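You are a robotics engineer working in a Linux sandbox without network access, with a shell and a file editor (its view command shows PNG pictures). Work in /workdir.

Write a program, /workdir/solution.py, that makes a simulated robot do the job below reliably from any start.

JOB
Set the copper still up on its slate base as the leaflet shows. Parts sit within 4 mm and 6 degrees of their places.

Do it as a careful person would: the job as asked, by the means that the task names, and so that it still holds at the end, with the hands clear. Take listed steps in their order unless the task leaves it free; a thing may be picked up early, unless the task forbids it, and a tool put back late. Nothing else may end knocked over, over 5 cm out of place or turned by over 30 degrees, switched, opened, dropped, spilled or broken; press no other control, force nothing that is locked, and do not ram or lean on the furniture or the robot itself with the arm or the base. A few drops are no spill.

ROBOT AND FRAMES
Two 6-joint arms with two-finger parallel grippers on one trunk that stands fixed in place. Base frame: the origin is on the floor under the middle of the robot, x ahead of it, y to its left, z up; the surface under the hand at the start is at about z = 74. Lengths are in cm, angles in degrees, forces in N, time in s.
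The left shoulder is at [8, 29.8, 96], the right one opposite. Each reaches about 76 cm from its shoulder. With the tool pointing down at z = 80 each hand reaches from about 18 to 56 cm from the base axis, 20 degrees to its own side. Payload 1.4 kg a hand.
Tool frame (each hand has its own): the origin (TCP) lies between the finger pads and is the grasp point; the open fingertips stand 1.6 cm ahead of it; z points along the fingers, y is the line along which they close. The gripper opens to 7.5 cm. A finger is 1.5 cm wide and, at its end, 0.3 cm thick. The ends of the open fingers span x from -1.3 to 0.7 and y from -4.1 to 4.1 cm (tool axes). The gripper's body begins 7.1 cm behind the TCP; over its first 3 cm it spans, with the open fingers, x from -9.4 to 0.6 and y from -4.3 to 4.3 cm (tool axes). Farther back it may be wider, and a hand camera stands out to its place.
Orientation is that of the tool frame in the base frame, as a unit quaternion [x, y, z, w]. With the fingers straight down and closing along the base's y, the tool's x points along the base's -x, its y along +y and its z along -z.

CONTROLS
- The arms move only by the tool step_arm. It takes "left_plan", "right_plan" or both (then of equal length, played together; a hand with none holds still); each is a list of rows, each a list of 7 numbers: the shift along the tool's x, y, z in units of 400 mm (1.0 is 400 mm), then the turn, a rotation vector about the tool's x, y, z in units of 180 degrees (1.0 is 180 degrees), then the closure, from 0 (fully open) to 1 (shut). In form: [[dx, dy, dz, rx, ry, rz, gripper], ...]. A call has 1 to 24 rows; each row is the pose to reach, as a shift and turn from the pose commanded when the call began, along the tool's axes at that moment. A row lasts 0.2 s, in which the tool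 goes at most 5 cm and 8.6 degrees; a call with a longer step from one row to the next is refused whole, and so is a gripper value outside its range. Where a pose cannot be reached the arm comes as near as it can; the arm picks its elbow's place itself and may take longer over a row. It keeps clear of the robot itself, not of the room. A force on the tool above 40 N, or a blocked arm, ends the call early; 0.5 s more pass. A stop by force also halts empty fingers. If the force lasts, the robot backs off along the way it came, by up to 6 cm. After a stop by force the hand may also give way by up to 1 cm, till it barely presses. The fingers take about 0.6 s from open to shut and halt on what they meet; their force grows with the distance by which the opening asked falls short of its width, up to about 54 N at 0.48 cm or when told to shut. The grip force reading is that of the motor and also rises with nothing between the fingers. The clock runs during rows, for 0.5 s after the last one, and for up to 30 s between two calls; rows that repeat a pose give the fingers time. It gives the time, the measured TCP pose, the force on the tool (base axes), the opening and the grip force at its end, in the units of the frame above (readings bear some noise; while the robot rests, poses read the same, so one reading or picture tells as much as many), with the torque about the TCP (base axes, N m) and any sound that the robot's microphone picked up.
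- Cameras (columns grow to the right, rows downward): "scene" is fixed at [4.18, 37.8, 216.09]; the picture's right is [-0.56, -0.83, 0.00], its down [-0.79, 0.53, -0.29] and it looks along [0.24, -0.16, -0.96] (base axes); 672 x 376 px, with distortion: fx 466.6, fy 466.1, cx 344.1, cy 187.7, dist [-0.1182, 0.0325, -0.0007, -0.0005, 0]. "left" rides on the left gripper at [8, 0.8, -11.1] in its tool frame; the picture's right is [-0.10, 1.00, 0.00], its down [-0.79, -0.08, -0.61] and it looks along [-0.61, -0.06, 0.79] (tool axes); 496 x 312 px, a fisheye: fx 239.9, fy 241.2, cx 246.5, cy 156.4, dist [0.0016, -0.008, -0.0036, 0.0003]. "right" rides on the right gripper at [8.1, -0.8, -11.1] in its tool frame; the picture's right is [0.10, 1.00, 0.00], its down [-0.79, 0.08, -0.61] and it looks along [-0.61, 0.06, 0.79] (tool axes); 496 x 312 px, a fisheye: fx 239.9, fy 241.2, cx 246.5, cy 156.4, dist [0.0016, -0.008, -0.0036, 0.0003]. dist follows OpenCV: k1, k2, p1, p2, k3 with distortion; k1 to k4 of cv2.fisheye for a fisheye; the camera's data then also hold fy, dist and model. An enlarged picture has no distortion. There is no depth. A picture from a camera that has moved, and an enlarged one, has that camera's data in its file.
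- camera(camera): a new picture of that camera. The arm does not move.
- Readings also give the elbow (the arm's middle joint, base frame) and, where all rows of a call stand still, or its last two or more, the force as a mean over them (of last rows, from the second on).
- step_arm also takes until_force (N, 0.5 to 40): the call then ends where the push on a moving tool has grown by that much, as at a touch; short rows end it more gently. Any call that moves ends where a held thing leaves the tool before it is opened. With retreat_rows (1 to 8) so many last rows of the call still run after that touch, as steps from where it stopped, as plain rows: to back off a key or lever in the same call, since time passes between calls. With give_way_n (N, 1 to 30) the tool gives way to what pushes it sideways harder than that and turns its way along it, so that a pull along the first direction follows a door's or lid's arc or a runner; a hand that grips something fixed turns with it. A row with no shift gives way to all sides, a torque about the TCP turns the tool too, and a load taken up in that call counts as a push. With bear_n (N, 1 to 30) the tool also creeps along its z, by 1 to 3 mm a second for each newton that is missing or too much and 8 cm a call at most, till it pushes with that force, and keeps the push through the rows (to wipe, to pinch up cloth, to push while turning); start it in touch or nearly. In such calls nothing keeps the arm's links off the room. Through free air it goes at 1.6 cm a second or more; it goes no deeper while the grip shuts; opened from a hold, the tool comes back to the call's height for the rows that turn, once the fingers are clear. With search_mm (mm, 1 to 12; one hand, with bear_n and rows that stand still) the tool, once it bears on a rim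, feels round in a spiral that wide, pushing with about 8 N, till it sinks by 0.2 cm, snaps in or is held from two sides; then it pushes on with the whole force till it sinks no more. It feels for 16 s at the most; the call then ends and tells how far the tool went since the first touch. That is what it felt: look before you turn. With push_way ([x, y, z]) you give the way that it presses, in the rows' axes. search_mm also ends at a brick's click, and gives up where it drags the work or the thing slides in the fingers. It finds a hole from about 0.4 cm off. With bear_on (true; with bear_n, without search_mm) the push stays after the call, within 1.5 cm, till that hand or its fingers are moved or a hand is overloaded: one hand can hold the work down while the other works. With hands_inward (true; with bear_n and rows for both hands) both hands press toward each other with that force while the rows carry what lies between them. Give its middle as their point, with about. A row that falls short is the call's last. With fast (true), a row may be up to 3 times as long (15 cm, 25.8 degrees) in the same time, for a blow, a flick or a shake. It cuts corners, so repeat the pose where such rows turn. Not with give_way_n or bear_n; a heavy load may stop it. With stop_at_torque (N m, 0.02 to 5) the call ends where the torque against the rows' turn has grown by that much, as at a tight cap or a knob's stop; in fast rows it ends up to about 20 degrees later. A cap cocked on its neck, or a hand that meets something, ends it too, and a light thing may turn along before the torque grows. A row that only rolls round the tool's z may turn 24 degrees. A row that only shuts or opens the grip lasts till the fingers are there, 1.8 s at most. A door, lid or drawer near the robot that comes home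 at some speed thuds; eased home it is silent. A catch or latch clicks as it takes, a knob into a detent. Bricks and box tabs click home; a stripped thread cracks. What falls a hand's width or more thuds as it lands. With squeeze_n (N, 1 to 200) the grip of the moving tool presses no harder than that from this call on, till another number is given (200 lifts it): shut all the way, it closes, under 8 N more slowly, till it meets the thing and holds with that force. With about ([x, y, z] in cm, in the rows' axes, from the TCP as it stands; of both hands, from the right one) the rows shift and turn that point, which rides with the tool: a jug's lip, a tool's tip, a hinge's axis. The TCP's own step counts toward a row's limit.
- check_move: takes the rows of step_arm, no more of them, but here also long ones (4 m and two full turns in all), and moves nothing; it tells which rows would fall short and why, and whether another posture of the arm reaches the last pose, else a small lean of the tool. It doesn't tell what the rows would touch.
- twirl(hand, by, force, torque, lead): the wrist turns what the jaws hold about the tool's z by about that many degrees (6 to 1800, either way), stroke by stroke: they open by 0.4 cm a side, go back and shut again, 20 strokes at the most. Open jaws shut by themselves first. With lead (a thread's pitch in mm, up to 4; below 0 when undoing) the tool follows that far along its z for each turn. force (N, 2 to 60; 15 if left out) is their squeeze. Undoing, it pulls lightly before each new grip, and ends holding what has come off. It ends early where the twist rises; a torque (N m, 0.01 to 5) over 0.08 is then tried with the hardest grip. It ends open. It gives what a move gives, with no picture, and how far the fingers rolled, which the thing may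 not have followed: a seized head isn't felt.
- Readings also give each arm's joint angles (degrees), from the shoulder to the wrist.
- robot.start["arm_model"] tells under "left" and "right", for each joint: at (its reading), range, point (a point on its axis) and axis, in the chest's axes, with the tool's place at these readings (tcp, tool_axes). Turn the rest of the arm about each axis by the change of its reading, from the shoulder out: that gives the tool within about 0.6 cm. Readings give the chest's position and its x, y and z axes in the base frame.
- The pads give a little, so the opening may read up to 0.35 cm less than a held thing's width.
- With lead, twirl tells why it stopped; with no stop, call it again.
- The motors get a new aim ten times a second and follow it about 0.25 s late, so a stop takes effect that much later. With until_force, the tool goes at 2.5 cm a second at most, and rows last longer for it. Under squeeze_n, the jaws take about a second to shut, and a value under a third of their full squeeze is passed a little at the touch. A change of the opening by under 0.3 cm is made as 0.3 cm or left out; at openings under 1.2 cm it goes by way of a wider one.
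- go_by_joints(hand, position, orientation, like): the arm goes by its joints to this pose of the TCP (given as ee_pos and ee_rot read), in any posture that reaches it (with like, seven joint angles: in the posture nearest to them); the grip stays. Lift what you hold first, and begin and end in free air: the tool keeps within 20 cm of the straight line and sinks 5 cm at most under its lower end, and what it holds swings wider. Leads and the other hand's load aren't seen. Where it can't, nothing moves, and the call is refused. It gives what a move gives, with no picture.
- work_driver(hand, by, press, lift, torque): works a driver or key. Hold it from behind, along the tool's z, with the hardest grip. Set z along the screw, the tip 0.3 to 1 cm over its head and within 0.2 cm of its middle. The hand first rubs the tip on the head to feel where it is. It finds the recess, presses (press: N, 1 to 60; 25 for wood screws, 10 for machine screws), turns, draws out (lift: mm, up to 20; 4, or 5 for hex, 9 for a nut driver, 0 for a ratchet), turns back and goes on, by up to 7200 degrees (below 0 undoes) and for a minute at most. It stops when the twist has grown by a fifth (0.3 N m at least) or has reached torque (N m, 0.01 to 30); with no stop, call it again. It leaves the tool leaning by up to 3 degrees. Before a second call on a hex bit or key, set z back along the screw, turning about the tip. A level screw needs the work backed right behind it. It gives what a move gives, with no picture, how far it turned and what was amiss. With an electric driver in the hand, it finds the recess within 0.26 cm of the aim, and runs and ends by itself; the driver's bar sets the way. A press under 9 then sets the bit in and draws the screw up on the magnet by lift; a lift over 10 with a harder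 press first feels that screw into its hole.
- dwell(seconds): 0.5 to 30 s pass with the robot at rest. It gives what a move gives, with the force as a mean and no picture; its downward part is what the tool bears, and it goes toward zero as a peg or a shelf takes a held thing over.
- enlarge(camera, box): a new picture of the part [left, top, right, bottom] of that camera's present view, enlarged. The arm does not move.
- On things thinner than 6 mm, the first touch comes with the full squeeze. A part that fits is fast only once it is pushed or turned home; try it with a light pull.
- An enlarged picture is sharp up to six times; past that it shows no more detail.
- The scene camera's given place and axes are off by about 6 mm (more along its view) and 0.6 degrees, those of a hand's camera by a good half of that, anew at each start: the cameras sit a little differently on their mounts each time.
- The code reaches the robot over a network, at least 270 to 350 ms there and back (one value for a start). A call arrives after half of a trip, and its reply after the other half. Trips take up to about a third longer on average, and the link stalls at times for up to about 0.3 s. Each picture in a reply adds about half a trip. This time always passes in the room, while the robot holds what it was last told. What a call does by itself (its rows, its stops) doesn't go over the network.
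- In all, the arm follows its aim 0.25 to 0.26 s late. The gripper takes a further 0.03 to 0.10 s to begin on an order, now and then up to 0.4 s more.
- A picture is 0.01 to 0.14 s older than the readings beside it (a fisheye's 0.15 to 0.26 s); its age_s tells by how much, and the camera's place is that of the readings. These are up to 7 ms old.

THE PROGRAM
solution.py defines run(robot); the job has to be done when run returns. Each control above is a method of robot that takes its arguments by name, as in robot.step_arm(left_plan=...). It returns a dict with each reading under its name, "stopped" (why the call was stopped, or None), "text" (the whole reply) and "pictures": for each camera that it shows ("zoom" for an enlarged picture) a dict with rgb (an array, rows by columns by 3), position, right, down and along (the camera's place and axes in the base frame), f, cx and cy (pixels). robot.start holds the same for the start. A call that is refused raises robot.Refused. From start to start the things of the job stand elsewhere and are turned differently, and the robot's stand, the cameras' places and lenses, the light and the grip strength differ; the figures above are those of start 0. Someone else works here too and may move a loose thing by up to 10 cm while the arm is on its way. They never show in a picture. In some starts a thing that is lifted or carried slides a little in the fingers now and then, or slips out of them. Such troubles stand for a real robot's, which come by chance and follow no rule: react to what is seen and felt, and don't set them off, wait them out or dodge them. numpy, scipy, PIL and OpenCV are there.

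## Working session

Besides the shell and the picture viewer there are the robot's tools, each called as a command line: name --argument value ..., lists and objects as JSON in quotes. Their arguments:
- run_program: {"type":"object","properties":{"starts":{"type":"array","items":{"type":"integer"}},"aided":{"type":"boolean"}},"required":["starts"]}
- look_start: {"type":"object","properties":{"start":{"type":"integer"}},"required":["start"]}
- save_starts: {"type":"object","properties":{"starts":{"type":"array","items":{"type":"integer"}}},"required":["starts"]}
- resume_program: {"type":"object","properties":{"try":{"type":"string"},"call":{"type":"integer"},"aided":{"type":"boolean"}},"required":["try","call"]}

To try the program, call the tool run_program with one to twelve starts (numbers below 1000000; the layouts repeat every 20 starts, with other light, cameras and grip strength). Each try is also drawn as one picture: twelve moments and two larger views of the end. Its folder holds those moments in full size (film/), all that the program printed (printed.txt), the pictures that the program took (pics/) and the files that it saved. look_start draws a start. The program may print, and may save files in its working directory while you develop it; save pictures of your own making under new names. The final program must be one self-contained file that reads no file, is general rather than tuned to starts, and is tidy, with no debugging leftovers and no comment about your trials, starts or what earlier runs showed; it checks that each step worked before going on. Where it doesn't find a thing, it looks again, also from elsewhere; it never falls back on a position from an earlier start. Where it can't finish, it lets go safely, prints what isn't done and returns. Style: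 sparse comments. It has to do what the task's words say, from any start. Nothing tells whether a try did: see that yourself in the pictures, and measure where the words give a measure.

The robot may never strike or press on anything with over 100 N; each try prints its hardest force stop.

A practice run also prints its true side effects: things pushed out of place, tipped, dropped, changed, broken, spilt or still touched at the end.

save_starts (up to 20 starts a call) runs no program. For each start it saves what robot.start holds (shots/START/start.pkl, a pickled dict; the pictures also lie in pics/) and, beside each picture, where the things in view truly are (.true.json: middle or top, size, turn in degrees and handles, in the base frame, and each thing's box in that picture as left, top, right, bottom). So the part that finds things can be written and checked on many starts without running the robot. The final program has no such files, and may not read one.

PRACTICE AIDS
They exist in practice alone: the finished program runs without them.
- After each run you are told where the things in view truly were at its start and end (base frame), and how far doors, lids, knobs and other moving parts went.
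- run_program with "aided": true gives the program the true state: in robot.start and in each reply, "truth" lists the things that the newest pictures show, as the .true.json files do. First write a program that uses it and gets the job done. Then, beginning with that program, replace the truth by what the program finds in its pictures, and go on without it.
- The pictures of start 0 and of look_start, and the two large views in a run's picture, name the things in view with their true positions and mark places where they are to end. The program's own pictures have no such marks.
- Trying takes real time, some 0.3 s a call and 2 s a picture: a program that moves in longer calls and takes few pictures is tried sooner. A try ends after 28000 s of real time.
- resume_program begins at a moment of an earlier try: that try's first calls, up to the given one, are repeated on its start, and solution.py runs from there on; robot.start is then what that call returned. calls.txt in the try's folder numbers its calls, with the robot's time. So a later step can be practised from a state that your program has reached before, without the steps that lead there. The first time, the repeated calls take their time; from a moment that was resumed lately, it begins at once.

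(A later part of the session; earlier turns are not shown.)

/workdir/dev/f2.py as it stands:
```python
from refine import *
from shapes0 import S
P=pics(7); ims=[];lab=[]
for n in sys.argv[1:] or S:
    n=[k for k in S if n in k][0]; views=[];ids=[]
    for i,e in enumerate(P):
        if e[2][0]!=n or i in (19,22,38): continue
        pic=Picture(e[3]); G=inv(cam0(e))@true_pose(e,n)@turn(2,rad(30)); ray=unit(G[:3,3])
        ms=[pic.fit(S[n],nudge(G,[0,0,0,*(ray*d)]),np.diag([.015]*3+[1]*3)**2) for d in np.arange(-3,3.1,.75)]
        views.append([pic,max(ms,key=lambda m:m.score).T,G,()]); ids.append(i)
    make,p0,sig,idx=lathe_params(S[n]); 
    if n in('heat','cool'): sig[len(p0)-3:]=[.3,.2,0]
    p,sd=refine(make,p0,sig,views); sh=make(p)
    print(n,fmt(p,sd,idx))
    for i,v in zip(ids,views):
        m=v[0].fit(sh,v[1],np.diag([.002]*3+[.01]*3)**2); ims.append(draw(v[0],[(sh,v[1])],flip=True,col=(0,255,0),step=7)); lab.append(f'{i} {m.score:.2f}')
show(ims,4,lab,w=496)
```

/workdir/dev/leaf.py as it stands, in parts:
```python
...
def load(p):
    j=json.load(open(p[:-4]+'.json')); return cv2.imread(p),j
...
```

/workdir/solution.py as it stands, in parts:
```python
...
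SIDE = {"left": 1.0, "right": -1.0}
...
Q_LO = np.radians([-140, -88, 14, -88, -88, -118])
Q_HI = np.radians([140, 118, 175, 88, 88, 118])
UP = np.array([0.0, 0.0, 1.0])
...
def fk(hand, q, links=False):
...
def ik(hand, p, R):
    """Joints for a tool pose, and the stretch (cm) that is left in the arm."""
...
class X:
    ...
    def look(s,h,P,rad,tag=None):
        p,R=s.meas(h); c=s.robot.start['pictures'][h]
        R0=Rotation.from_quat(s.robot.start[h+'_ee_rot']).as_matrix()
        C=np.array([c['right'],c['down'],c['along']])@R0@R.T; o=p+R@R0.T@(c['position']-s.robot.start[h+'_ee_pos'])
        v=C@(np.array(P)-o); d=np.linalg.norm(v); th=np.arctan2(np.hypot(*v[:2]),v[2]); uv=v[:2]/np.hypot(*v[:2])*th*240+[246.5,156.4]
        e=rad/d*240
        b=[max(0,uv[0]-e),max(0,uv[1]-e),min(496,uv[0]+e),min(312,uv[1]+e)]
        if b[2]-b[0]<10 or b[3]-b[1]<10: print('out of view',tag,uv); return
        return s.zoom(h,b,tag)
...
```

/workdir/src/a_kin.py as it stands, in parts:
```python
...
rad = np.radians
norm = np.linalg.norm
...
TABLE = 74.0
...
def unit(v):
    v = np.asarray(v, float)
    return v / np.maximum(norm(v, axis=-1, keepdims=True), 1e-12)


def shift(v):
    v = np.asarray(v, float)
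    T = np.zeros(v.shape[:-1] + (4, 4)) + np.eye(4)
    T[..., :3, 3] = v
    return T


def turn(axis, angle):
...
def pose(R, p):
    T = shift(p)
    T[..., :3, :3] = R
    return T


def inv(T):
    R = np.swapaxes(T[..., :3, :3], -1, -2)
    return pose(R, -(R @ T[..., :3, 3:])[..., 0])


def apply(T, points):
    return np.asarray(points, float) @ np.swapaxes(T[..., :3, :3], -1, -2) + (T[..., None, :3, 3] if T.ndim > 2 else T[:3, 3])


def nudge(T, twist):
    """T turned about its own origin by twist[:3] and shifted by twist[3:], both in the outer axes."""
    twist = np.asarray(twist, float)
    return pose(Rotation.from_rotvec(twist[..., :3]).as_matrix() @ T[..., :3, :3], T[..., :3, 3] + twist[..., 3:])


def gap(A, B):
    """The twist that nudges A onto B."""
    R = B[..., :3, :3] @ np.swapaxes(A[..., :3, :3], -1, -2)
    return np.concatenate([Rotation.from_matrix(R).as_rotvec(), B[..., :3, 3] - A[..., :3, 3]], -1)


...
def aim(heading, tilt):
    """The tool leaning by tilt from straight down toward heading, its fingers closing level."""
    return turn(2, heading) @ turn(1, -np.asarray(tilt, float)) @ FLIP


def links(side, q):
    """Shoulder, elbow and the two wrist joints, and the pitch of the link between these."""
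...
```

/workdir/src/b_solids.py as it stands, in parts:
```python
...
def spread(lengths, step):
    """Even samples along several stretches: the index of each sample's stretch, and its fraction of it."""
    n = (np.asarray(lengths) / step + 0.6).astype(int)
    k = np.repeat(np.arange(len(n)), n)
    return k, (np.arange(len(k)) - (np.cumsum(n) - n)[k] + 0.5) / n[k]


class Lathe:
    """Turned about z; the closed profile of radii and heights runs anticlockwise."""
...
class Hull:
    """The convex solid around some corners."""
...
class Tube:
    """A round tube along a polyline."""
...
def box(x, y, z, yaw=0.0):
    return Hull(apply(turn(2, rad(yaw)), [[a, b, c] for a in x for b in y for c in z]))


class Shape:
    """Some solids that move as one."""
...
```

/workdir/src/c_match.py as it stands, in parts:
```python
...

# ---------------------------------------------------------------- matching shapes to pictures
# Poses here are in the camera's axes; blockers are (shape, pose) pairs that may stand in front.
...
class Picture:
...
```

View /workdir/dev/a.png

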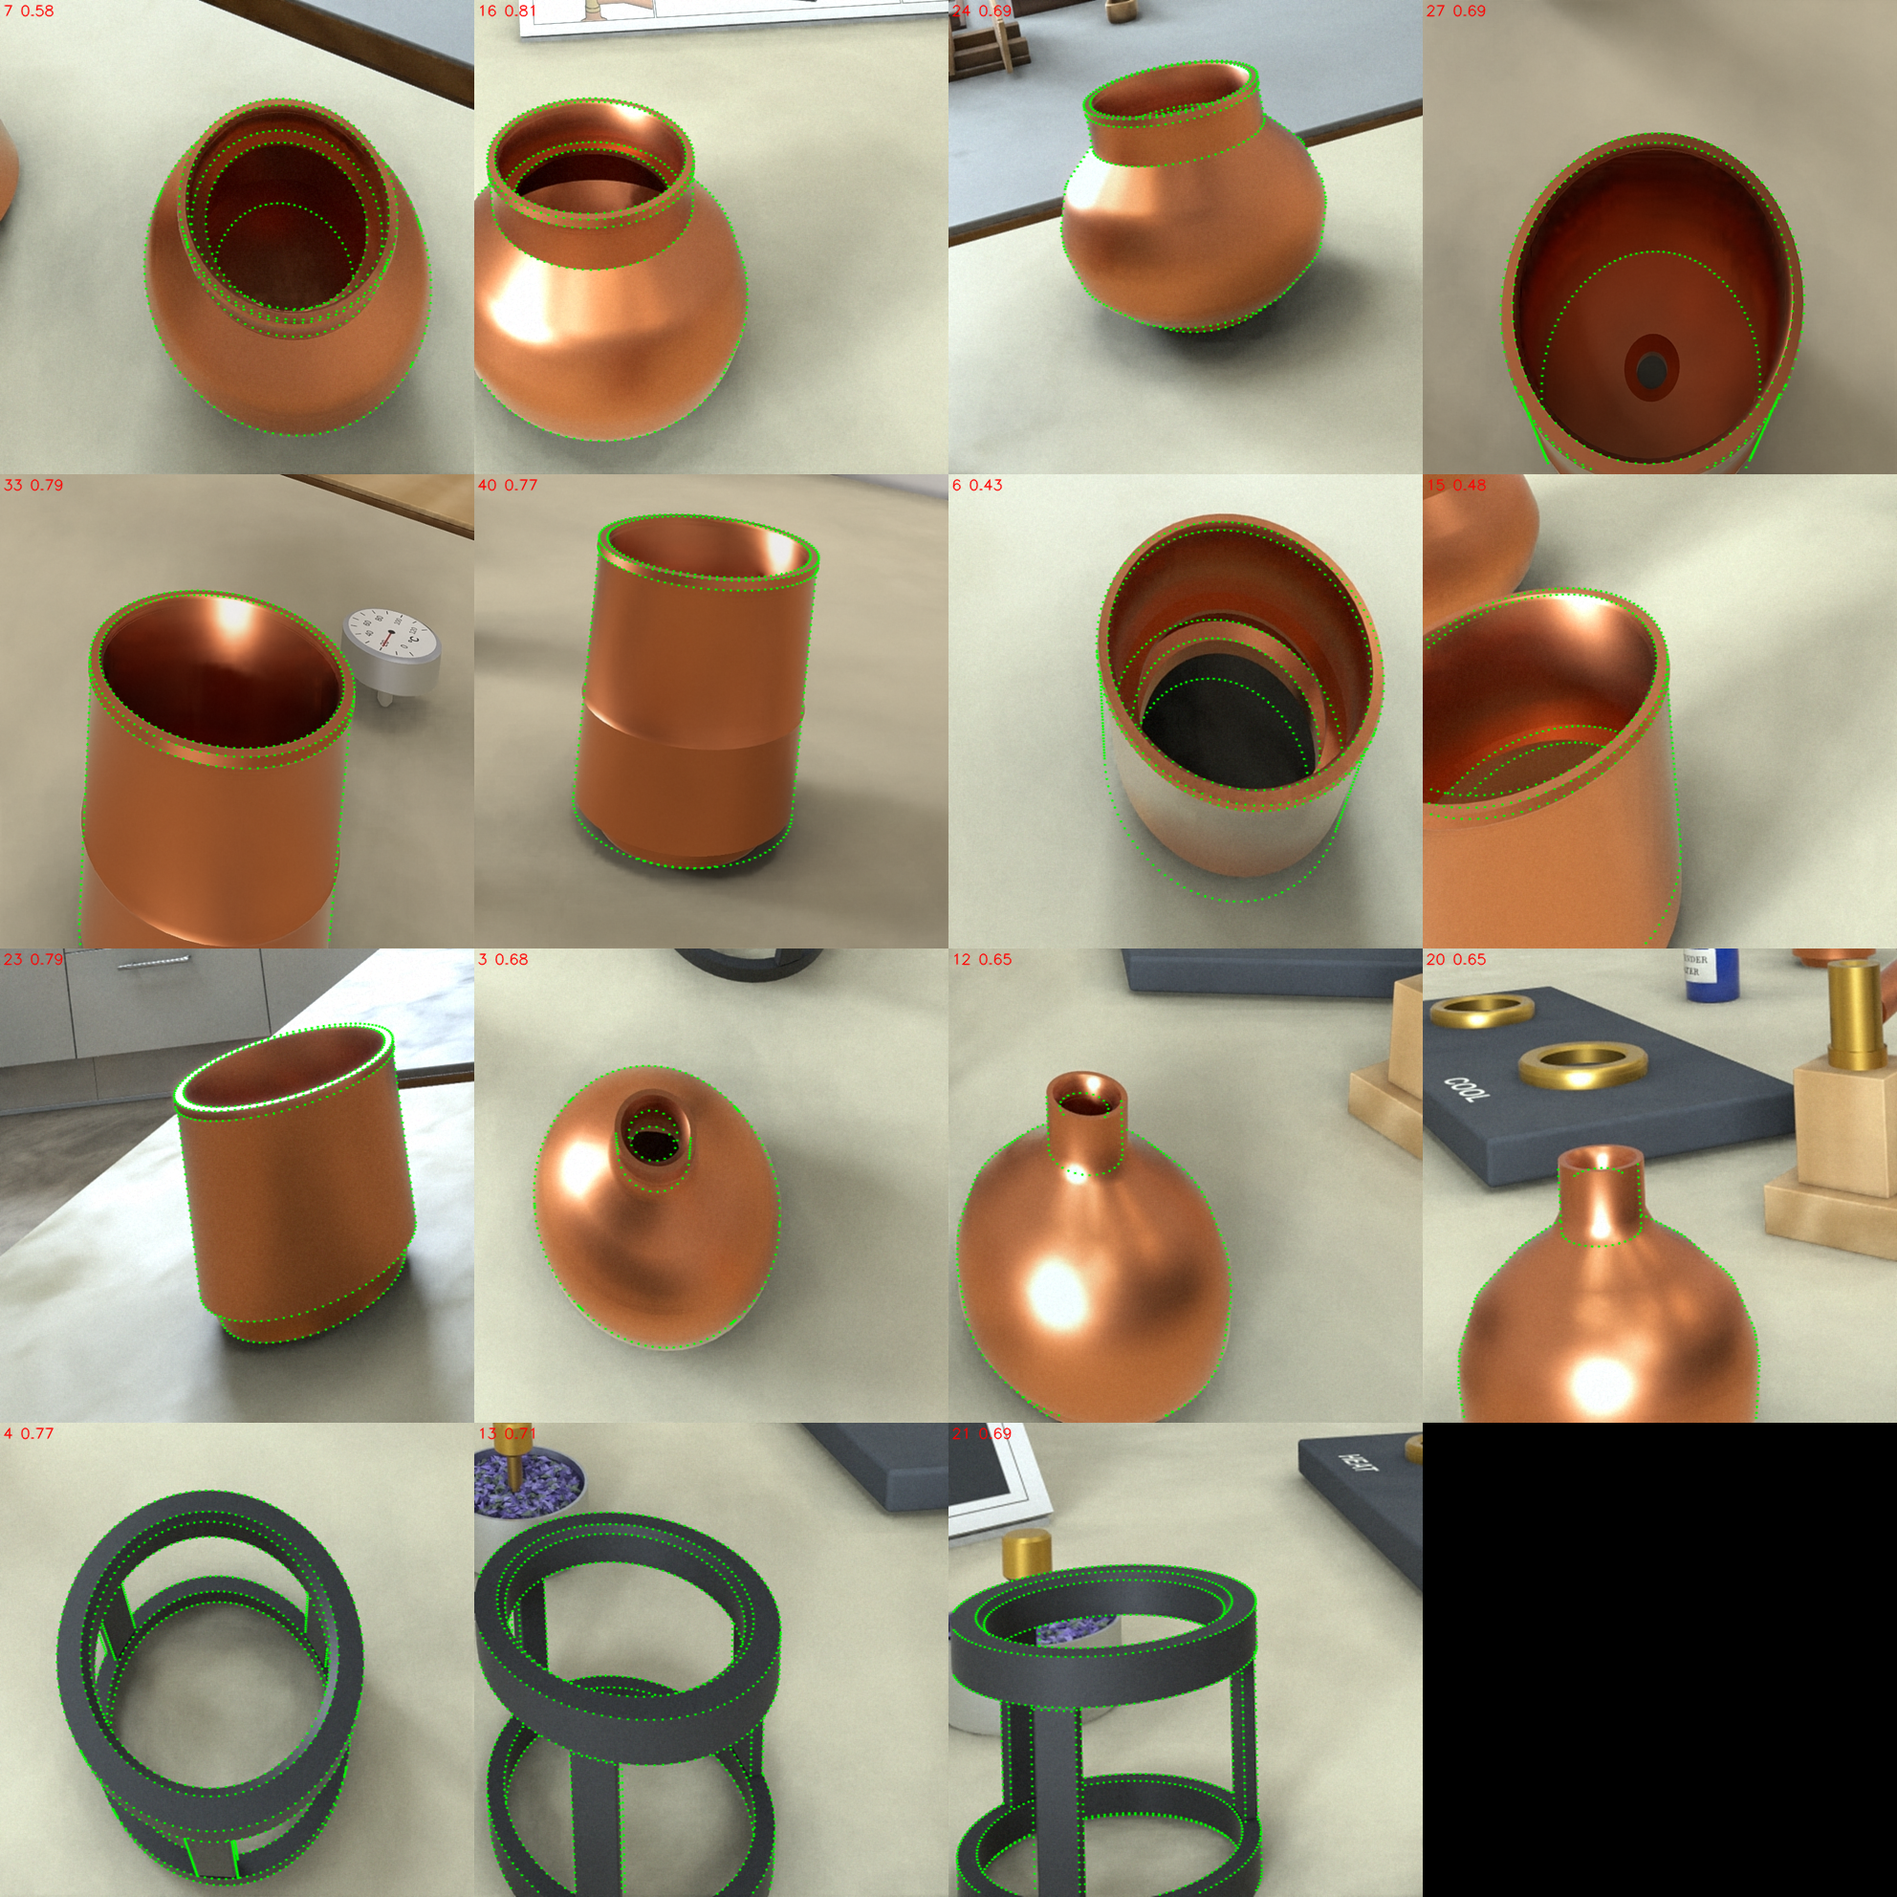

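```bash
cd /workdir/dev; df -h /workdir | tail -1; du -sh ../runs; ls ../runs/012_start0 ../runs/012_start0/pics | head -20; rm -f a.png; python3 f2.py burner "blue" funnel plate basket thermo heat "cool" 2>&1 | grep -v "^cooling"; python3 - <<'E'
import cv2
a=cv2.imread('/workdir/dev/a.png'); cv2.imwrite('/workdir/dev/a.png',cv2.resize(a,None,fx=.6,fy=.6,interpolation=cv2.INTER_AREA))
E
```

```text
/dev/vda        252G  1.7G   80G   2% /
202M	../runs
../runs/012_start0:
calls.txt
film
film.png
log.pkl
pics
printed.txt
solution.py

../runs/012_start0/pics:
000_left.json
000_left.png
000_right.json
000_right.png
000_scene.json
000_scene.png
005_zoom.json
005_zoom.png
006_zoom.json
006_zoom.png
/workdir/src/b_solids.py:40: RuntimeWarning: invalid value encountered in arccos
  sides = np.column_stack([np.arccos(cos[k]), self.p[k] + t[:, None] * self.d[k], unit(self.d[k]), self.n[k], 0 * t])
spirit burner 0,0, 1.65?,0, 1.8,0.18, 1.8,2.02, 1.62,2.38, 0.5,2.62, 0.5,3.14, 0.33,3.14, 0.33,3.61, 0,3.61
blue bottle 0,0, 1.45?,0, 1.6,0.06, 1.6,3.5, 1.4,4.11, 0.86,4.51, 0.86,5.52, 0.68,5.52, 0.56,5.35?, 0.56,4.25?, 0,4.25?
bottle funnel 0,0, 0.33?,0, 0.51,-0, 0.51,1.04, 0.93,1.04, 0.93,1.39, 1.85,2.41, 1.85,3.32, 1.85,3.32, 1.85,2.49, 0.69,1.29, 0,1.29
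Traceback (most recent call last):
  File "/workdir/dev/f2.py", line 13, in <module>
    p,sd=refine(make,p0,sig,views); sh=make(p)
         ~~~~~~^^^^^^^^^^^^^^^^^^^
  File "/workdir/dev/refine.py", line 24, in refine
    d,i=cKDTree(r2[:,:6]*[1,1,1,.1,.1,.1]).query(rows[:,:6]*[1,1,1,.1,.1,.1])
        ~~~~~~~^^^^^^^^^^^^^^^^^^^^^^^^^^^
  File "scipy/spatial/_ckdtree.pyx", line 560, in scipy.spatial._ckdtree.cKDTree.__init__
ValueError: data must be finite, check for nan or inf values[ WARN:0@0.006] global loadsave.cpp:275 findDecoder imread_('/workdir/dev/a.png'): can't open/read file: check file path/integrity
Traceback (most recent call last):
  File "<stdin>", line 2, in <module>
cv2.error: OpenCV(4.12.0) /io/opencv/modules/imgproc/src/resize.cpp:4208: error: (-215:Assertion failed) !ssize.empty() in function 'resize'
```

View /workdir/dev/a.png

```text
The path /workdir/dev/a.png does not exist. Please provide a valid path.
```

```bash
cd /workdir/src; sed -i 's/np.arccos(cos\[k\])/np.arccos(cos[k].clip(-1, 1))/' b_solids.py
cat > d_parts.py <<'E'
from c_match import *  # dev


# ---------------------------------------------------------------- the kit
# Each part's origin is the middle of its foot.

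def knob(z):
    return Lathe(0, z - 2.4, .25, z - 2.4, .25, z - 1.2, .55, z - 1.2, .65, z - 1.1, .65, z - .1, .55, z, 0, z)


def tripod(h):
    return Shape(Lathe(2.7, 0, 2.95, 0, 2.95, .8, 2.58, .8, 2.58, .12),
                 Lathe(2.33, h - .9, 2.95, h - .9, 2.95, h, 2.48, h, 2.33, h - .15),
                 *[box((2.62, 2.92), (-.42, .42), (.8, h - .9), yaw + 30) for yaw in (0, 120, 240)])


def ring(r, x):
    return Lathe(r, 1.7, 2.48, 1.7, 2.48, 2.3, 2.33, 2.5, r + .18, 2.5, r, 2.3, at=(x, 0, 0))


def helix():
    t = np.linspace(0, 1, 70)
    a = 2 * np.pi * 4.6 * t
    return Tube(np.column_stack([2.02 * np.cos(a), 2.02 * np.sin(a), 2.6 + 4 * t]), 0.33)


SHAPES = {
    "base": Shape(box((-13, 13), (-6, 6), (0, 1.7)), ring(1.9, -6.5), ring(1.7, 6.5)),
    "rest": Shape(box((-8.5, 8.5), (-2.2, 2.2), (0, 1.4)), box((-7.7, -5.3), (-1.2, 1.2), (1.4, 4.7))),
    "block": Shape(box((-9.5, 9.5), (-2.8, 2.8), (0, 2))),
    "burner": Shape(Lathe(0, 0, 1.65, 0, 1.8, .15, 1.8, 2.05, 1.62, 2.35, .5, 2.6, .5, 3.12, .33, 3.12, .33, 3.6, 0, 3.6)),
    "bottle": Shape(Lathe(0, 0, 1.5, 0, 1.6, .1, 1.6, 3.5, 1.4, 4.1, .85, 4.5, .85, 5.5, .68, 5.5, .56, 5.35, .56, 4.25, 0, 4.25)),
    "funnel": Shape(Lathe(0, 0, .35, 0, .48, .15, .48, 1, .9, 1, .9, 1.35, 1.85, 2.5, 1.85, 3.3, 1.72, 3.3, 1.72, 2.52, 0, .6)),
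    "low tripod": tripod(5.4),
    "tall tripod": tripod(9.8),
    "pot": Shape(Lathe(0, 0, 2.05, 0, 2.22, .7, 3.05, .7, 3.95, 1.45, 4.3, 2.55, 4.3, 2.95, 3.98, 4.05, 2.8, 5.2,
                       2.8, 6.4, 2.86, 6.4, 2.86, 6.6, 2.62, 6.6, 2.62, 5.2, 2.25, 5.2, 2.25, 1, 0, 1)),
    "bucket": Shape(Lathe(0, 0, 2.05, 0, 2.22, .7, 2.79, .7, 2.79, 6.8, 2.86, 6.8, 2.86, 7, 2.62, 7, 2.62, .9, 0, .9)),
    "steam plate": Shape(Lathe(0, 0, 2.4, 0, 2.45, .05, 2.45, .2, 0, .2), knob(2.7)),
    "coil": Shape(Lathe(0, 0, .15, 0, .3, .3, .3, 1.8, 1.2, 1.8, 1.2, 2, 0, 2), helix(),
                  Lathe(0, 6.9, .35, 6.9, .85, 7.8, .85, 9.8, .7, 9.8, .55, 9.6, .55, 8.6, 0, 8.6)),
    "column": Shape(Lathe(2.15, 0, 2.35, 0, 2.5, .8, 2.79, .8, 2.79, 5.6, 2.86, 5.6, 2.86, 5.8, 2.62, 5.8, 2.62, 2, 2.15, 2)),
    "basket": Shape(Lathe(0, 0, 2.35, 0, 2.45, .1, 2.45, 2.1, 2.33, 2.1, 2.33, 1.8, 0, 1.8), knob(4.5)),
    "dome": Shape(Lathe(0, 0, 2.35, 0, 2.5, .8, 2.8, .8, 2.95, 1.75, 2.9, 2.25, 2.61, 3.07, 1.86, 3.86, 1.15, 4.3,
                        .8, 4.55, .8, 5.8, .68, 5.8, .52, 5.55, .52, 4.6, 0, 4.6)),
    "pipe": Shape(Lathe(0, 3.3, .45, 3.3, .45, 4.3, .85, 4.3, .85, 4.7, .75, 4.7, .75, 7.2, .45, 7.2, .33, 7.05, .33, 6, 0, 6, at=(-6.5, 0, 0)),
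                  Tube([-6, 0, 6.2, -3, 0, 6.3, 3.5, 0, 4.6, 5.8, 0, 3.4, 6.5, 0, 2.2, 6.5, 0, 1.4], 0.5),
                  Lathe(0, 0, .45, 0, .45, 1, .8, 1, .8, 1.4, 0, 1.4, at=(6.5, 0, 0))),
    "thermometer": Shape(Lathe(0, 0, .1, 0, .25, .3, .25, 1.2, 1.5, 1.2, 1.6, 1.3, 1.6, 2.55, 1.43, 2.7, 0, 2.7)),
}


# ---------------------------------------------------------------- the hand, in the tool's axes

TIP = 1.1


@lru_cache(maxsize=None)
def fingers(width, grow=0.0):
    def blade(side, *rows):
        return Hull([[x + grow * np.sign(x), side * (width / 2 + y), TIP - s + grow]
                     for s, x, thick in rows for y in (-grow, thick + grow)])
    kink = (2, .65, .62), (2, -2, .62)
    return [blade(side, *rows, *kink) for side in (1, -1)
            for rows in ([(0, .55, .28), (0, -.35, .28), (.15, .65, .3), (.15, -.5, .3)],
                         [(5, -4.8, 1.6), (7.4, -4.8, 2.3), (7.4, .65, 2.3)])]


@lru_cache(maxsize=None)
def hand_shape(width):
    return Shape(*fingers(width, 0.1), box((-9.4, .8), (-width / 2 - 2.6, width / 2 + 2.6), (-9.5, TIP - 7)),
                 box((-7.4, -1.4), (-3, 3), (-19, -9.5)))


@lru_cache(maxsize=None)
def hand_points(side, width):
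    """Points all over the hand's edges, its camera included."""
    lens = apply(shift([8.75, 0.8 * side, -12.05]) @ turn(1, rad(-37.6)), box(*[(-1.15, 1.15)] * 3).corners)
    points = [lens, np.linspace([-1, 0, -12], [7, 0, -12], 5)]
    for solid in [*fingers(width), *hand_shape(width).solids[4:]]:
        k, t = spread(norm(solid.b - solid.a, axis=1), 2.2)
        points += [solid.corners, solid.a[k] + t[:, None] * (solid.b - solid.a)[k]]
    points = np.vstack(points)
    return points[np.unique((points / 0.7).round(), axis=0, return_index=True)[1]]
E
cat > e_belief.py <<'E'
from d_parts import *  # dev


# ---------------------------------------------------------------- what is known, and how well
# One Kalman filter holds the errors of both arms and the poses of all things.

def carry(origin, to):
    """Turns a twist about one point into the same motion about another."""
    x, y, z = to - origin
    M = np.eye(6)
    M[3:, :3] = [[0, z, -y], [-z, 0, x], [y, -x, 0]]
    return M


def both(T):
    return np.kron(np.eye(2), T[:3, :3])


def doubt(tilt, yaw, level, height):
    return np.array([rad(tilt), rad(tilt), rad(yaw), level, level, height])


class Belief:
    def __init__(self):
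        self.P, self.members = np.zeros((0, 0)), []

    def add(self, member, sigma):
        self.members.append(member)
        self.P = np.pad(self.P, (0, len(sigma))) + np.diag(np.r_[np.zeros(len(self.P)), sigma] ** 2)
        return np.arange(len(self.P) - len(sigma), len(self.P))

    def loosen(self, slots, sigma, keep=1.0):
        self.P[slots] *= keep
        self.P[:, slots] *= keep
        self.P[slots, slots] += np.square(sigma)

    def rows(self, slots, J):
        full = np.zeros((6, len(self.P)))
        full[:, slots] = J
        return full

    def correct(self, predict, match, floor):
        """predict() gives a pose and its derivative by the state; match is the evidence on that pose."""
        total = np.zeros(len(self.P))
        for _ in range(2):
            T, J = predict()
            PJ = self.P @ J.T
            gain = PJ @ np.linalg.inv(np.eye(6) + match.H @ (J @ PJ + floor))
            step = gain @ (match.b + match.H @ (gap(T, match.T) + J @ total)) - total
            total += step
            for member in self.members:
                member.absorb(step[member.slots])
        self.P -= gain @ match.H @ PJ.T
        self.P = (self.P + self.P.T) / 2


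class Thing:
    """Its pose T is in the room's axes, or in the tool's while an arm holds it."""

    def __init__(self, belief, name, shape):
        self.belief, self.name, self.shape = belief, name, shape
        self.T, self.holder, self.known = np.eye(4), None, False
        self.slots = belief.add(self, np.zeros(6))

    def absorb(self, twist):
        self.T = nudge(self.T, twist)

    def put(self, T, sigma, holder=None):
        self.T, self.holder, self.known = T, holder, True
        self.belief.loosen(self.slots, sigma, keep=0)

    @property
    def world(self):
        return self.holder.tool() @ self.T if self.holder else self.T

    @property
    def middle(self):
        return apply(self.world, self.shape.middle)

    def frame(self):
        if not self.holder:
            return self.T, self.belief.rows(self.slots, np.eye(6))
        tool, J = self.holder.frame(self.holder.tool)
        T = tool @ self.T
        return T, carry(tool[:3, 3], T[:3, 3]) @ J + self.belief.rows(self.slots, both(tool))


def relative(frame, other):
    """The other frame seen from the first, with its derivative by the state."""
    (A, JA), (B, JB) = frame, other
    return inv(A) @ B, both(A).T @ (JB - carry(A[:3, 3], B[:3, 3]) @ JA)


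# ---------------------------------------------------------------- arms

PLAY = rad([0.2, 0.2, 0.2, 0.2, 0.25, 0.25])
ERRORS = np.r_[PLAY, rad([1.5, 3, 3, 3, 3, 3]),     # play and zero offset of each joint
               rad([1, 1, 1]), 0.5, 0.5, 0.5,       # the hand's twist in the arm's plane
               0.6, 0.6, 0.6, rad([1, 1]),          # the shoulder's place, sag with reach
               rad([0.4, 0.4, 0.4]), 0.3, 0.3, 0.3]  # the camera on its mount
FRICTION = rad([0.3, 1.1, -1.0, 0.7, 0.6, 0.6])
OPEN = 7.5


class Stopped(Exception):
    """A step could not be carried through."""


def camera_pose(shot):
    return pose(Rotation.from_matrix(np.transpose([shot["right"], shot["down"], shot["along"]])).as_matrix(), shot["position"])


class Arm:
    def __init__(self, robot, belief, name):
        self.robot, self.belief, self.name, self.side = robot, belief, name, SIDE[name]
        self.e = np.zeros(len(ERRORS))
        self.slots = belief.add(self, ERRORS)
        self.read(robot.start)
        self.command, self.droop = self.reading, np.zeros(6)
        self.closure, self.squeeze, self.load = 0.0, 25.0, None
        self.lens = robot.start["pictures"][name]
        self.mount = inv(self.reading) @ camera_pose(self.lens)

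    def read(self, reply):
        self.reading = pose(Rotation.from_quat(reply[self.name + "_ee_rot"]).as_matrix(), reply[self.name + "_ee_pos"])
        self.q = ik(self.side, self.reading)[0]
        self.width = float(np.clip(reply[self.name + "_width"], 0, OPEN))

    def absorb(self, change):
        self.e = self.e + change

    def offsets(self, q, e):
        sag = np.stack([np.sin(q[..., 1]) - 0.5, np.sin(q[..., 1] + q[..., 2]) - 0.8], -1) * e[..., 21:23]
        return e[..., :6] + e[..., 6:12] + sag @ np.eye(6)[1:3]

    def twist(self, q, e):
        R = turn(2, q[..., 0])[..., :3, :3]
        return np.concatenate([(R @ e[..., 12:15, None])[..., 0], (R @ e[..., 15:18, None])[..., 0] + e[..., 18:21]], -1)

    def tool(self, q=None, e=None):
        """Where the tool truly is at these joint readings."""
        q, e = self.q if q is None else q, self.e if e is None else e
        return nudge(fk(self.side, q + self.offsets(q, e)), self.twist(q, e))

    def camera(self, q=None, e=None):
        return self.tool(q, e) @ nudge(self.mount, (self.e if e is None else e)[..., 23:])

    def frame(self, of):
        T = of()
        return T, self.belief.rows(self.slots, gap(T, of(e=self.e + 1e-4 * np.eye(len(self.e)))).T / 1e-4)

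    def solve(self, T):
        """The joint readings at which the tool is truly at T, and the room (degrees) left to the nearest limit."""
        q = ik(self.side, T)[0]
        q, stretch = ik(self.side, nudge(T, -self.twist(q - self.offsets(q, self.e), self.e)))
        q = q - self.offsets(q - self.offsets(q, self.e), self.e)
        room = np.degrees(np.minimum(q - Q_LO - rad([0, 0, 12, 0, 0, 0]), Q_HI - q).min(-1))
        return q, np.minimum(room, (stretch - 0.25) * 8)

    def play(self, Q, **options):
        """Sends the arm through these joint readings, one to a row."""
        before = self.q
        poses = fk(self.side, np.asarray(Q) + self.droop)
        for chunk in np.array_split(poses, -(-len(poses) // 24)):
            step = gap(np.eye(4), inv(self.command) @ chunk)
            rows = np.column_stack([step[:, 3:] / 40, step[:, :3] / np.pi, np.full(len(step), self.closure)])
            reply = self.robot.step_arm(**{self.name + "_plan": rows.tolist()}, squeeze_n=self.squeeze, **options)
            self.read(reply)
            self.command = chunk[-1]
            if reply["stopped"]:
                self.command, self.droop = self.reading, np.zeros(6)
                break
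        keep = 0.95 * np.exp(-np.abs(self.q - before).max() / rad(15))
        self.belief.loosen(self.slots[:6], PLAY * np.sqrt(1 - keep ** 2), keep)
        self.e[:6] *= keep
        if reply["stopped"]:
            raise Stopped(reply["stopped"])

    @property
    def aimed(self):
        return ik(self.side, self.command)[0] - self.droop

    def rows_to(self, start, goal, pace):
        steps = np.abs(gap(*(fk(self.side, np.linspace(start, goal, 21))[k:k + 20] for k in (0, 1))))
        n = int(30 * max(norm(steps[:, 3:], axis=1).max() / 4.6, norm(steps[:, :3], axis=1).max() / rad(8)) / pace) + 1
        t = np.arange(1, n + 1) / n
        return start + np.outer(t - 0.5 * np.sin(2 * np.pi * t) / (2 * np.pi), goal - start)

    @staticmethod
    def shaken(Q, lead):
        """The rows with a fading shake from the given row on, which frees the joints from their friction."""
        Q = np.vstack([Q, np.tile(Q[-1], (max(7, lead + 9 - len(Q)), 1))])
        k = np.arange(len(Q))
        return Q + np.outer((k >= lead) * np.where(k // 2 % 2, 1, -1) * np.minimum(1, k[::-1] / 5.6), FRICTION)

    def follow(self, path, settle=False):
        path = [self.aimed, *path]
        Q = np.vstack([self.rows_to(a, b, 0.7 if self.load else 1) for a, b in zip(path, path[1:])])
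        self.play(self.shaken(Q, len(Q)) if settle else np.vstack([Q, Q[-1:]]))

    def glide(self, goal, speed=0.35):
        """Moves the tool along a straight line and lets it settle there."""
        start = self.tool(self.aimed)
        twist = gap(start, goal)
        n = int(max(norm(twist[3:]) / speed, norm(twist[:3]) / rad(3))) + 1
        Q, room = self.solve(nudge(start, np.outer(np.arange(1, n + 1) / n, twist)))
        if room[-1] < -1.5:
            raise Stopped("out of reach")
        self.play(self.shaken(Q, 0))
        self.droop = self.droop + 0.5 * (Q[-1] - self.q).clip(-rad(0.5), rad(0.5))

    def grip(self, width, squeeze=25.0):
        self.closure, self.squeeze = float(np.clip(1 - width / OPEN, 0, 1)), squeeze
        self.play([self.aimed] * 2)

    def enlarge(self, points):
        """A picture of the part of the camera's view that holds these points."""
        X = apply(inv(self.camera()), points)
        u = unit(X[:, :2]) * np.arctan2(norm(X[:, :2], axis=1), X[:, 2])[:, None] * self.lens["f"]
        u = u + [self.lens["cx"], self.lens["cy"]]
        size = np.array(self.lens["rgb"].shape[1::-1])
        low = np.clip(u.min(0), 0, size - 60)
        high = np.clip(u.max(0), low + 60, size)
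        shot = self.robot.enlarge(camera=self.name, box=[int(v) for v in (*low, *high)])["pictures"]["zoom"]
        self.q = ik(self.side, camera_pose(shot) @ inv(self.mount))[0]
        return Picture(shot)
E
cat > f_room.py <<'E'
from e_belief import *  # dev


# ---------------------------------------------------------------- keeping clear

CELL, CORNER, CELLS = 0.5, np.array([0.0, -90.0]), (220, 360)
MARGINS = ((0.5, 0.3), (1.2, 0.8), (2.5, 2.5))
HIT = 100.0
BALL = np.array([[0, 0, -1], [.8, 0, -.6], [-.8, 0, -.6], [0, .8, -.6], [0, -.8, -.6]])


def cell(points):
    i = ((points[..., :2] - CORNER) / CELL + 0.5).astype(int)
    return i[..., 0].clip(0, CELLS[0] - 1), i[..., 1].clip(0, CELLS[1] - 1)


def disc(radius):
    return cv2.getStructuringElement(cv2.MORPH_ELLIPSE, (2 * round(radius / CELL) + 1,) * 2)


def arm_points(arm, q):
    joints = links(arm.side, q + arm.offsets(q, arm.e))[0]
    along = [joints[1] + t * (joints[2] - joints[1]) for t in np.linspace(0, 1, 6)] + [joints[3]]
    return (np.stack(along, -2)[..., None, :] + 4.5 * BALL).reshape(q.shape[:-1] + (-1, 3))


class Room:
    """How high things stand over each spot of the table, widened by three margins."""

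    def __init__(self, ground, clouds):
        tops = np.zeros(CELLS, np.float32)
        for cloud in sorted(clouds, key=lambda c: c[:, 2].max()):
            corners = cv2.convexHull(((cloud[:, 1::-1] - CORNER[::-1]) / CELL * 16).astype(np.int32))
            cv2.fillConvexPoly(tops, corners, float(cloud[:, 2].max()), cv2.LINE_8, 4)
        self.tops = np.maximum(tops, ground)
        self.maps = [cv2.dilate(self.tops, disc(aside)) + above for aside, above in MARGINS]

    def crowding(self, points):
        """0 where a set of points is well clear, a little where it is near, HIT or more where it touches."""
        i, j = cell(points)
        depth = [(m[i, j] - points[..., 2]).max(-1).clip(0) for m in self.maps]
        return (depth[0] > 0) * (HIT + depth[0]) + 3 * depth[1].clip(0, 1) + 0.4 * depth[2].clip(0, 2.5)

    def arm_crowding(self, arm, q, points):
        held = apply(arm.tool(q), points)
        x, y, z = np.moveaxis(held, -1, 0)
        trunk = (((x < 17) & (z < 97)) | (np.hypot(x - 6, y - 30 * arm.side) < 11)).any(-1)
        return self.crowding(np.concatenate([held, arm_points(arm, q)], -2)) + HIT * trunk

    def route(self, arm, goal, points, rng):
        """Joint waypoints from where the arm is to the goal; detours lead upward."""
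        start = arm.aimed
        ends = self.arm_crowding(arm, np.array([start, goal]), points)

        def cost(path):
            total = 0.0
            for k, (a, b) in enumerate(zip(path, path[1:])):
                length = np.abs(b - a) @ [45, 35, 30, 15, 12, 6]
                t = np.linspace(0, 1, int(length / 1.5) + 3)[1:-1]
                crowd = self.arm_crowding(arm, a + np.outer(t, b - a), points)
                if k == 0 and ends[0] >= HIT:
                    crowd[(t * length < 5) & (crowd <= ends[0] + 0.3)] = 5
                total += crowd.sum() + 0.06 * length + 0.3
            return total

        def raised(q):
            up, bend, pitch = rng.uniform([0, -.4, -.15], [.7, .7, .3]) * rng.uniform(0.15, 1)
            return (q + [rng.normal(0, 0.05), -up, bend, up - bend - pitch, 0, 0]).clip(Q_LO + rad(16), Q_HI - rad(2))

        best = [start, goal]
        least = cost(best)
        enough = 0.06 * np.abs(goal - start) @ [45, 35, 30, 15, 12, 6] + 2 + 1.5 * ends.clip(0, 5).sum()
        for k in range(150):
            if least < enough or (k >= 40 and least < HIT):
                break
            path = [start, *[raised(start + t * (goal - start)) for t in
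                             ([rng.uniform()] if k % 3 == 0 else [rng.uniform(0, .25), rng.uniform(.75, 1)])], goal]
            least, best = min((least, best), (cost(path), path), key=lambda c: c[0])
        if least >= HIT:
            raise Stopped("no clear way")
        return best[1:]
E
cat > g_see.py <<'E'
from f_room import *  # dev


def ball(centre, radius):
    return centre + radius * unit([[x, y, z] for x in (-1, 0, 1) for y in (-1, 0, 1) for z in (-1, 0, 1)])


class Bench:
    """The arms, the things on the table, and looking at them."""

    def __init__(self, robot):
        self.belief, self.rng = Belief(), np.random.default_rng(0)
        self.arms = [Arm(robot, self.belief, name) for name in SIDE]
        self.things = {name: Thing(self.belief, name, shape) for name, shape in SHAPES.items()}
        self.ground = np.full(CELLS, TABLE, np.float32)

    def other(self, arm):
        return self.arms[arm is self.arms[0]]

    def room(self, arm=None, without=()):
        clouds = [apply(t.world, s.corners) for t in self.things.values()
                  if t.known and t.holder is not (arm or self) and t not in without for s in t.shape.solids]
        if arm:
            other = self.other(arm)
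            clouds.append(apply(other.tool(), hand_points(other.side, OPEN)))
        return Room(self.ground, clouds)

    def body(self, arm):
        points = hand_points(arm.side, round(arm.width * 2) / 2)
        return np.vstack([points, apply(arm.load.T, arm.load.shape.corners[::3])]) if arm.load else points

    def travel(self, arm, q, settle=False):
        arm.follow(self.room(arm).route(arm, q, self.body(arm), self.rng), settle)

    def vantage(self, arm, target, distance, elevation, bearing=None, floor=0):
        """The cost and joints of a pose from which the camera sees the target past the fingers."""
        n = 700
        azimuth = np.arctan2(target[1] - 30 * arm.side, target[0] - 6)
        heading = azimuth + rad(self.rng.uniform(-95, 95, n))
        steep, off = np.clip(elevation + self.rng.normal(0, 10, n), 2, 88), self.rng.uniform(8, 22, n)
        far = distance * np.exp(self.rng.normal(0.05, 0.2, n))
        T = aim(heading, rad(52.4 + off - steep))
        sight = np.column_stack([np.cos(heading), np.sin(heading), 0 * heading]) * np.cos(rad(steep))[:, None] - np.outer(np.sin(rad(steep)), UP)
        T[:, :3, 3] = target - far[:, None] * sight - T[:, :3, :3] @ arm.mount[:3, 3]
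        q, room = arm.solve(T)
        cost = np.abs(steep - elevation) / 8 + 6 * np.abs(np.log(far / distance)) + np.abs(q - arm.q).max(1)
        if bearing is not None:
            cost += 3 * (1 - np.cos(heading - bearing))
        ok = np.flatnonzero((room > 3) & (T[:, 2, 3] > floor))
        ok = ok[np.argsort(cost[ok])[:80]]
        if not len(ok):
            return np.inf, None
        room = self.room(arm)
        line = target - np.linspace(5.5, far[ok], 20).T[..., None] * sight[ok, None]
        cost = cost[ok] + 2 * room.arm_crowding(arm, q[ok], self.body(arm)) + 3 * (room.tops[cell(line)] > line[..., 2]).any(1)
        return cost.min(), q[ok[cost.argmin()]]

    def blockers(self, arm, but=None):
        back = inv(arm.camera())
        found = [(t.shape, back @ t.world) for t in self.things.values() if t.known and t is not but]
        return found + [(hand_shape(round(a.width, 1)), back @ a.tool()) for a in self.arms]

    def fit(self, arm, picture, thing, extra=None):
        """The thing's best match near where it is believed to be."""
        T, J = relative(arm.frame(arm.camera), thing.frame())
        cov = J @ self.belief.P @ J.T + self.floor(thing, T)
        if extra is not None:
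            R = both(inv(arm.camera()))
            cov = cov + R @ np.diag(np.square(extra)) @ R.T
        return picture.fit(thing.shape, T, cov, self.blockers(arm, thing))

    @staticmethod
    def floor(thing, T):
        """The errors of a match that more edge points don't remove."""
        middle = apply(T, thing.shape.middle)
        M = carry(middle, T[:3, 3])
        cov = np.diag([rad(0.3)] * 3 + [0.015] * 3) ** 2
        cov[3:, 3:] += np.outer(middle, middle) * (0.001 + 0.008 / thing.shape.radius) ** 2
        return M @ cov @ M.T

    def accept(self, arm, thing, match):
        self.belief.correct(lambda: relative(arm.frame(arm.camera), thing.frame()), match, self.floor(thing, match.T))
E
cat > ../dev/build.sh <<'E'
#!/bin/bash
# build.sh last_module_letter extra files...
cd /workdir/src; last=$1; shift
(for f in [a-$last]_*.py; do grep -v '  # dev$' $f; done; for f in "$@"; do echo; echo; grep -v '  # dev$' /workdir/dev/$f; done) > /workdir/solution.py
python3 -c "import ast;ast.parse(open('/workdir/solution.py').read())" && wc -l /workdir/solution.py
E
chmod +x ../dev/build.sh
cat > ../dev/names.py <<'E'
import sys; sys.path.insert(0,'/workdir/src')  # dev
from g_see import *  # dev
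NAMES={'slate base':'base','pipe rest':'rest','parts block':'block','spirit burner':'burner','blue bottle':'bottle','bottle funnel':'funnel','low tripod':'low tripod','tall tripod':'tall tripod','copper pot':'pot','cooling bucket':'bucket','steam plate':'steam plate','cooling coil':'coil','copper column':'column','lavender basket':'basket','copper dome':'dome','swan-neck pipe':'pipe','dial thermometer':'thermometer'}
def truth_poses(tr):
    out={}
    for t in tr:
        if t['name'] in NAMES and t['tilt']<3: out[NAMES[t['name']]]=shift([*t['centre'][:2],t['foot_top_z'][0]])@turn(2,rad(t['yaw']))
    if 'pipe' in out and 'rest' not in out: out['rest']=shift([0,0,-.4])@out['pipe']
    if 'rest' in out and 'pipe' not in out: out['pipe']=shift([0,0,.4])@out['rest']
    return out
E
cat > ../dev/e6.py <<'E'
from names import *  # dev
import pickle
def run(robot):
    b=Bench(robot); log=[]; enl=robot.enlarge; last={}
    def enlarge(**k):
        r=enl(**k); last.update(shot=r['pictures']['zoom'],truth=r.get('truth')); return r
    class R:
        start=robot.start
        step_arm=staticmethod(robot.step_arm)
    R.enlarge=staticmethod(enlarge)
    for a in b.arms: a.robot=R
    def know(tr):
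        for n,T in truth_poses(tr).items():
            t=b.things[n]
            if not t.known or norm(t.T[:3,3]-T[:3,3])>.5: t.put(T,doubt(.1,.5,.03,.02))
    know(robot.start['truth'])
    x=np.arange(CELLS[0])[:,None]*CELL; y=np.arange(CELLS[1])*CELL-90
    b.ground[:]=TABLE+np.clip((x-66)*3,0,40)
    def snap(a,pts,tag,names):
        pic=a.enlarge(pts); know(last['truth']); sc=[]
        for n in names:
            t=b.things[n]
            if not t.known: continue
            m=b.fit(a,pic,t); sc.append((n,round(m.score,2)))
            if m.score>.4 and m.count>150: b.accept(a,t,m)
        log.append(dict(arm=a.name,tag=tag,shot=last['shot'],q=a.q,width=a.width,mount=a.mount,cam=a.camera(),tool=a.tool(),truth={n:t.T for n,t in b.things.items() if t.known},sc=sc))
    try:
      for a in b.arms: b.travel(a,a.solve(shift([30,45*a.side,104])@aim(.5*a.side,0))[0])
      for a in b.arms:
        home=a.aimed
        for w in (2,7.5):
            a.grip(w,200); a.play([a.aimed]*3); snap(a,apply(a.tool(),[[0,s*(w/2+1.5),z] for s in(1,-1) for z in (2.5,-4)]),('fingers',w),[])
        mine=[t for t in b.things.values() if t.known and t.name!='rest' and (t.name=='base' or (t.T[1,3]>5)==(a.side>0))]
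        mine.sort(key=lambda t:(t.name!='base',t.T[1,3]))
        for d,el in ((1.5,60),(1,45),(1,10)):
          for t in mine:
            if t.name not in('base','pipe','coil') and (d>1 or b.rng.uniform()<.1): continue
            for rep in range(2 if t.name in('base','pipe','coil') else 1):
                c,q=b.vantage(a,t.middle,d*(14+1.2*t.shape.radius),el+b.rng.uniform(-5,5)*(el>10)*3,b.rng.uniform(-1.5,1.5))
                if c>50: continue
                try: b.travel(a,q)
                except Stopped as e: print(t.name,e); continue
                snap(a,ball(t.middle,t.shape.radius*(1 if t.name!='pipe' else 1.15)+.6+3*(d>1)),(t.name,el),[t.name]*(t.name not in ('pipe','coil','block')))
        b.travel(a,home)
    finally: pickle.dump(log,open('log.pkl','wb'))
E
cd ../dev; cat > fake.py <<'E'
# kinematic stand-in for the robot: no pictures
from names import *
import pickle
class Fake:
    Refused=ValueError
    def __init__(s,k):
        s.start=pickle.load(open(f'/workdir/shots/{k}/start.pkl','rb')); s.r={k:v for k,v in s.start.items() if k!='pictures'}; s.t=0; s.n=0; s.np=0
        s.T={h:pose(Rotation.from_quat(s.r[h+'_ee_rot']).as_matrix(),s.r[h+'_ee_pos']) for h in SIDE}
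        s.mount={h:inv(s.T[h])@camera_pose(s.start['pictures'][h]) for h in SIDE}
        import json,glob
        tr={}
        for f in glob.glob(f'/workdir/shots/{k}/pics/*.true.json'):
            j=json.load(open(f)); j=j if isinstance(j,list) else j['things']
            for t in j: tr[t['name']]=t
        s.start['truth']=list(tr.values())
    def step_arm(s,**k):
        for h in SIDE:
            if h+'_plan' not in k: continue
            rows=np.array(k[h+'_plan']); assert 1<=len(rows)<=24
            P=nudge(np.eye(4),np.hstack([rows[:,3:6]*np.pi,rows[:,:3]*40])); d=gap(np.concatenate([[np.eye(4)],P[:-1]]),P)
            assert norm(d[:,3:],axis=1).max()<5 and norm(d[:,:3],axis=1).max()<rad(8.6),d
            q,sl=ik(SIDE[h],s.T[h]@P); assert (sl>0).all() and (q>Q_LO-.01).all() and (q<Q_HI+.01).all(),(np.degrees(q),sl)
            s.T[h]=s.T[h]@P[-1]; s.r[h+'_ee_pos']=s.T[h][:3,3]; s.r[h+'_ee_rot']=Rotation.from_matrix(s.T[h][:3,:3]).as_quat(); s.r[h+'_width']=7.5*(1-rows[-1,6]); s.t+=.2*len(rows)+.8; s.n+=1
        return dict(s.r,stopped=None)
    def enlarge(s,camera,box):
        C=s.T[camera]@s.mount[camera]; s.np+=1
        return dict(pictures=dict(zoom=dict(rgb=np.zeros((496,496,3),'u1'),position=C[:3,3],right=C[:3,0],down=C[:3,1],along=C[:3,2],f=400,cx=248,cy=248)),truth=s.start['truth'])
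E
./build.sh g names.py e6.py; mkdir -p /tmp/w; cd /tmp/w; python3 - <<'E'
import sys,time; sys.path[:0]=['/workdir/dev','/workdir']
from fake import *
import solution
print(hand_points(1,7.5).shape)
for k in (0,1):
    f=Fake(k); t=time.time(); solution.run(f); print(f.t,f.n,f.np,time.time()-t)
E
```

```text
918 /workdir/solution.py
(206, 3)Traceback (most recent call last):
  File "<stdin>", line 6, in <module>
  File "/workdir/solution.py", line 901, in run
    for a in b.arms: b.travel(a,a.solve(shift([30,45*a.side,104])@aim(.5*a.side,0))[0])
                     ~~~~~~~~^^^^^^^^^^^^^^^^^^^^^^^^^^^^^^^^^^^^^^^^^^^^^^^^^^^^^^^^^^
  File "/workdir/solution.py", line 813, in travel
    arm.follow(self.room(arm).route(arm, q, self.body(arm), self.rng), settle)
    ~~~~~~~~~~^^^^^^^^^^^^^^^^^^^^^^^^^^^^^^^^^^^^^^^^^^^^^^^^^^^^^^^^^^^^^^^^
  File "/workdir/solution.py", line 674, in follow
    self.play(self.shaken(Q, len(Q)) if settle else np.vstack([Q, Q[-1:]]))
    ~~~~~~~~~^^^^^^^^^^^^^^^^^^^^^^^^^^^^^^^^^^^^^^^^^^^^^^^^^^^^^^^^^^^^^^
  File "/workdir/solution.py", line 642, in play
    reply = self.robot.step_arm(**{self.name + "_plan": rows.tolist()}, squeeze_n=self.squeeze, **options)
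  File "/workdir/dev/fake.py", line 22, in step_arm
    q,sl=ik(SIDE[h],s.T[h]@P); assert (sl>0).all() and (q>Q_LO-.01).all() and (q<Q_HI+.01).all(),(np.degrees(q),sl)
                                      ^^^^^^^^^^^^^^^^^^^^^^^^^^^^^^^^^^^^^^^^^^^^^^^^^^^^^^^^^^
AssertionError: (array([[-1.87879748e+00,  9.74048053e+00,  8.67640962e+01,
         8.28128731e+01,  6.91009741e-01,  4.07916329e+00],
       [ 2.75742822e+00,  1.03025933e+01,  8.51727846e+01,
         8.39367238e+01,  5.95184790e-01,  3.11051644e+00],
       [ 9.51814232e+00,  1.11222866e+01,  8.28522758e+01,
         8.55755640e+01,  4.55449335e-01,  1.69800013e+00],
       [ 1.72243427e+01,  1.20566142e+01,  8.02072436e+01,
         8.74435961e+01,  2.96171869e-01,  8.79433172e-02],
       [ 2.39850568e+01,  1.28763075e+01,  7.78867348e+01,
         8.90824364e+01,  1.56436415e-01, -1.32457300e+00],
       [ 2.86212825e+01,  1.34384203e+01,  7.62954232e+01,
         9.02062871e+01,  6.06114633e-02, -2.29321985e+00],
       [ 3.15538008e+01,  1.37939694e+01,  7.52888824e+01,
         9.09171482e+01, -9.45657163e-18, -2.90591103e+00],
       [ 3.15538008e+01,  1.37939694e+01,  7.52888824e+01,
         9.09171482e+01, -9.45657163e-18, -2.90591103e+00]]), array([10.1206842 ,  9.69853575,  9.09743912,  8.43353592,  7.87000522,
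        7.49390492,  7.2603979 ,  7.2603979 ]))
```

```bash
cd /workdir/dev; sed -i 's/aim(.5\*a.side,0)/aim(.5*a.side,.3)/' e6.py; ./build.sh g names.py e6.py; cd /tmp/w; python3 - <<'E'
import sys,time; sys.path[:0]=['/workdir/dev','/workdir']
from fake import *
import solution
for k in (0,1,2,3):
    f=Fake(k); t=time.time(); solution.run(f); print(f.t,f.n,f.np,time.time()-t)
E
```

```text
918 /workdir/solution.py
183.0 61 49 2.5002570152282715
190.40000000000003 61 50 2.0265820026397705
178.39999999999998 60 49 1.9996719360351562
burner no clear way
pipe no clear way
163.0 54 44 2.345480442047119
```

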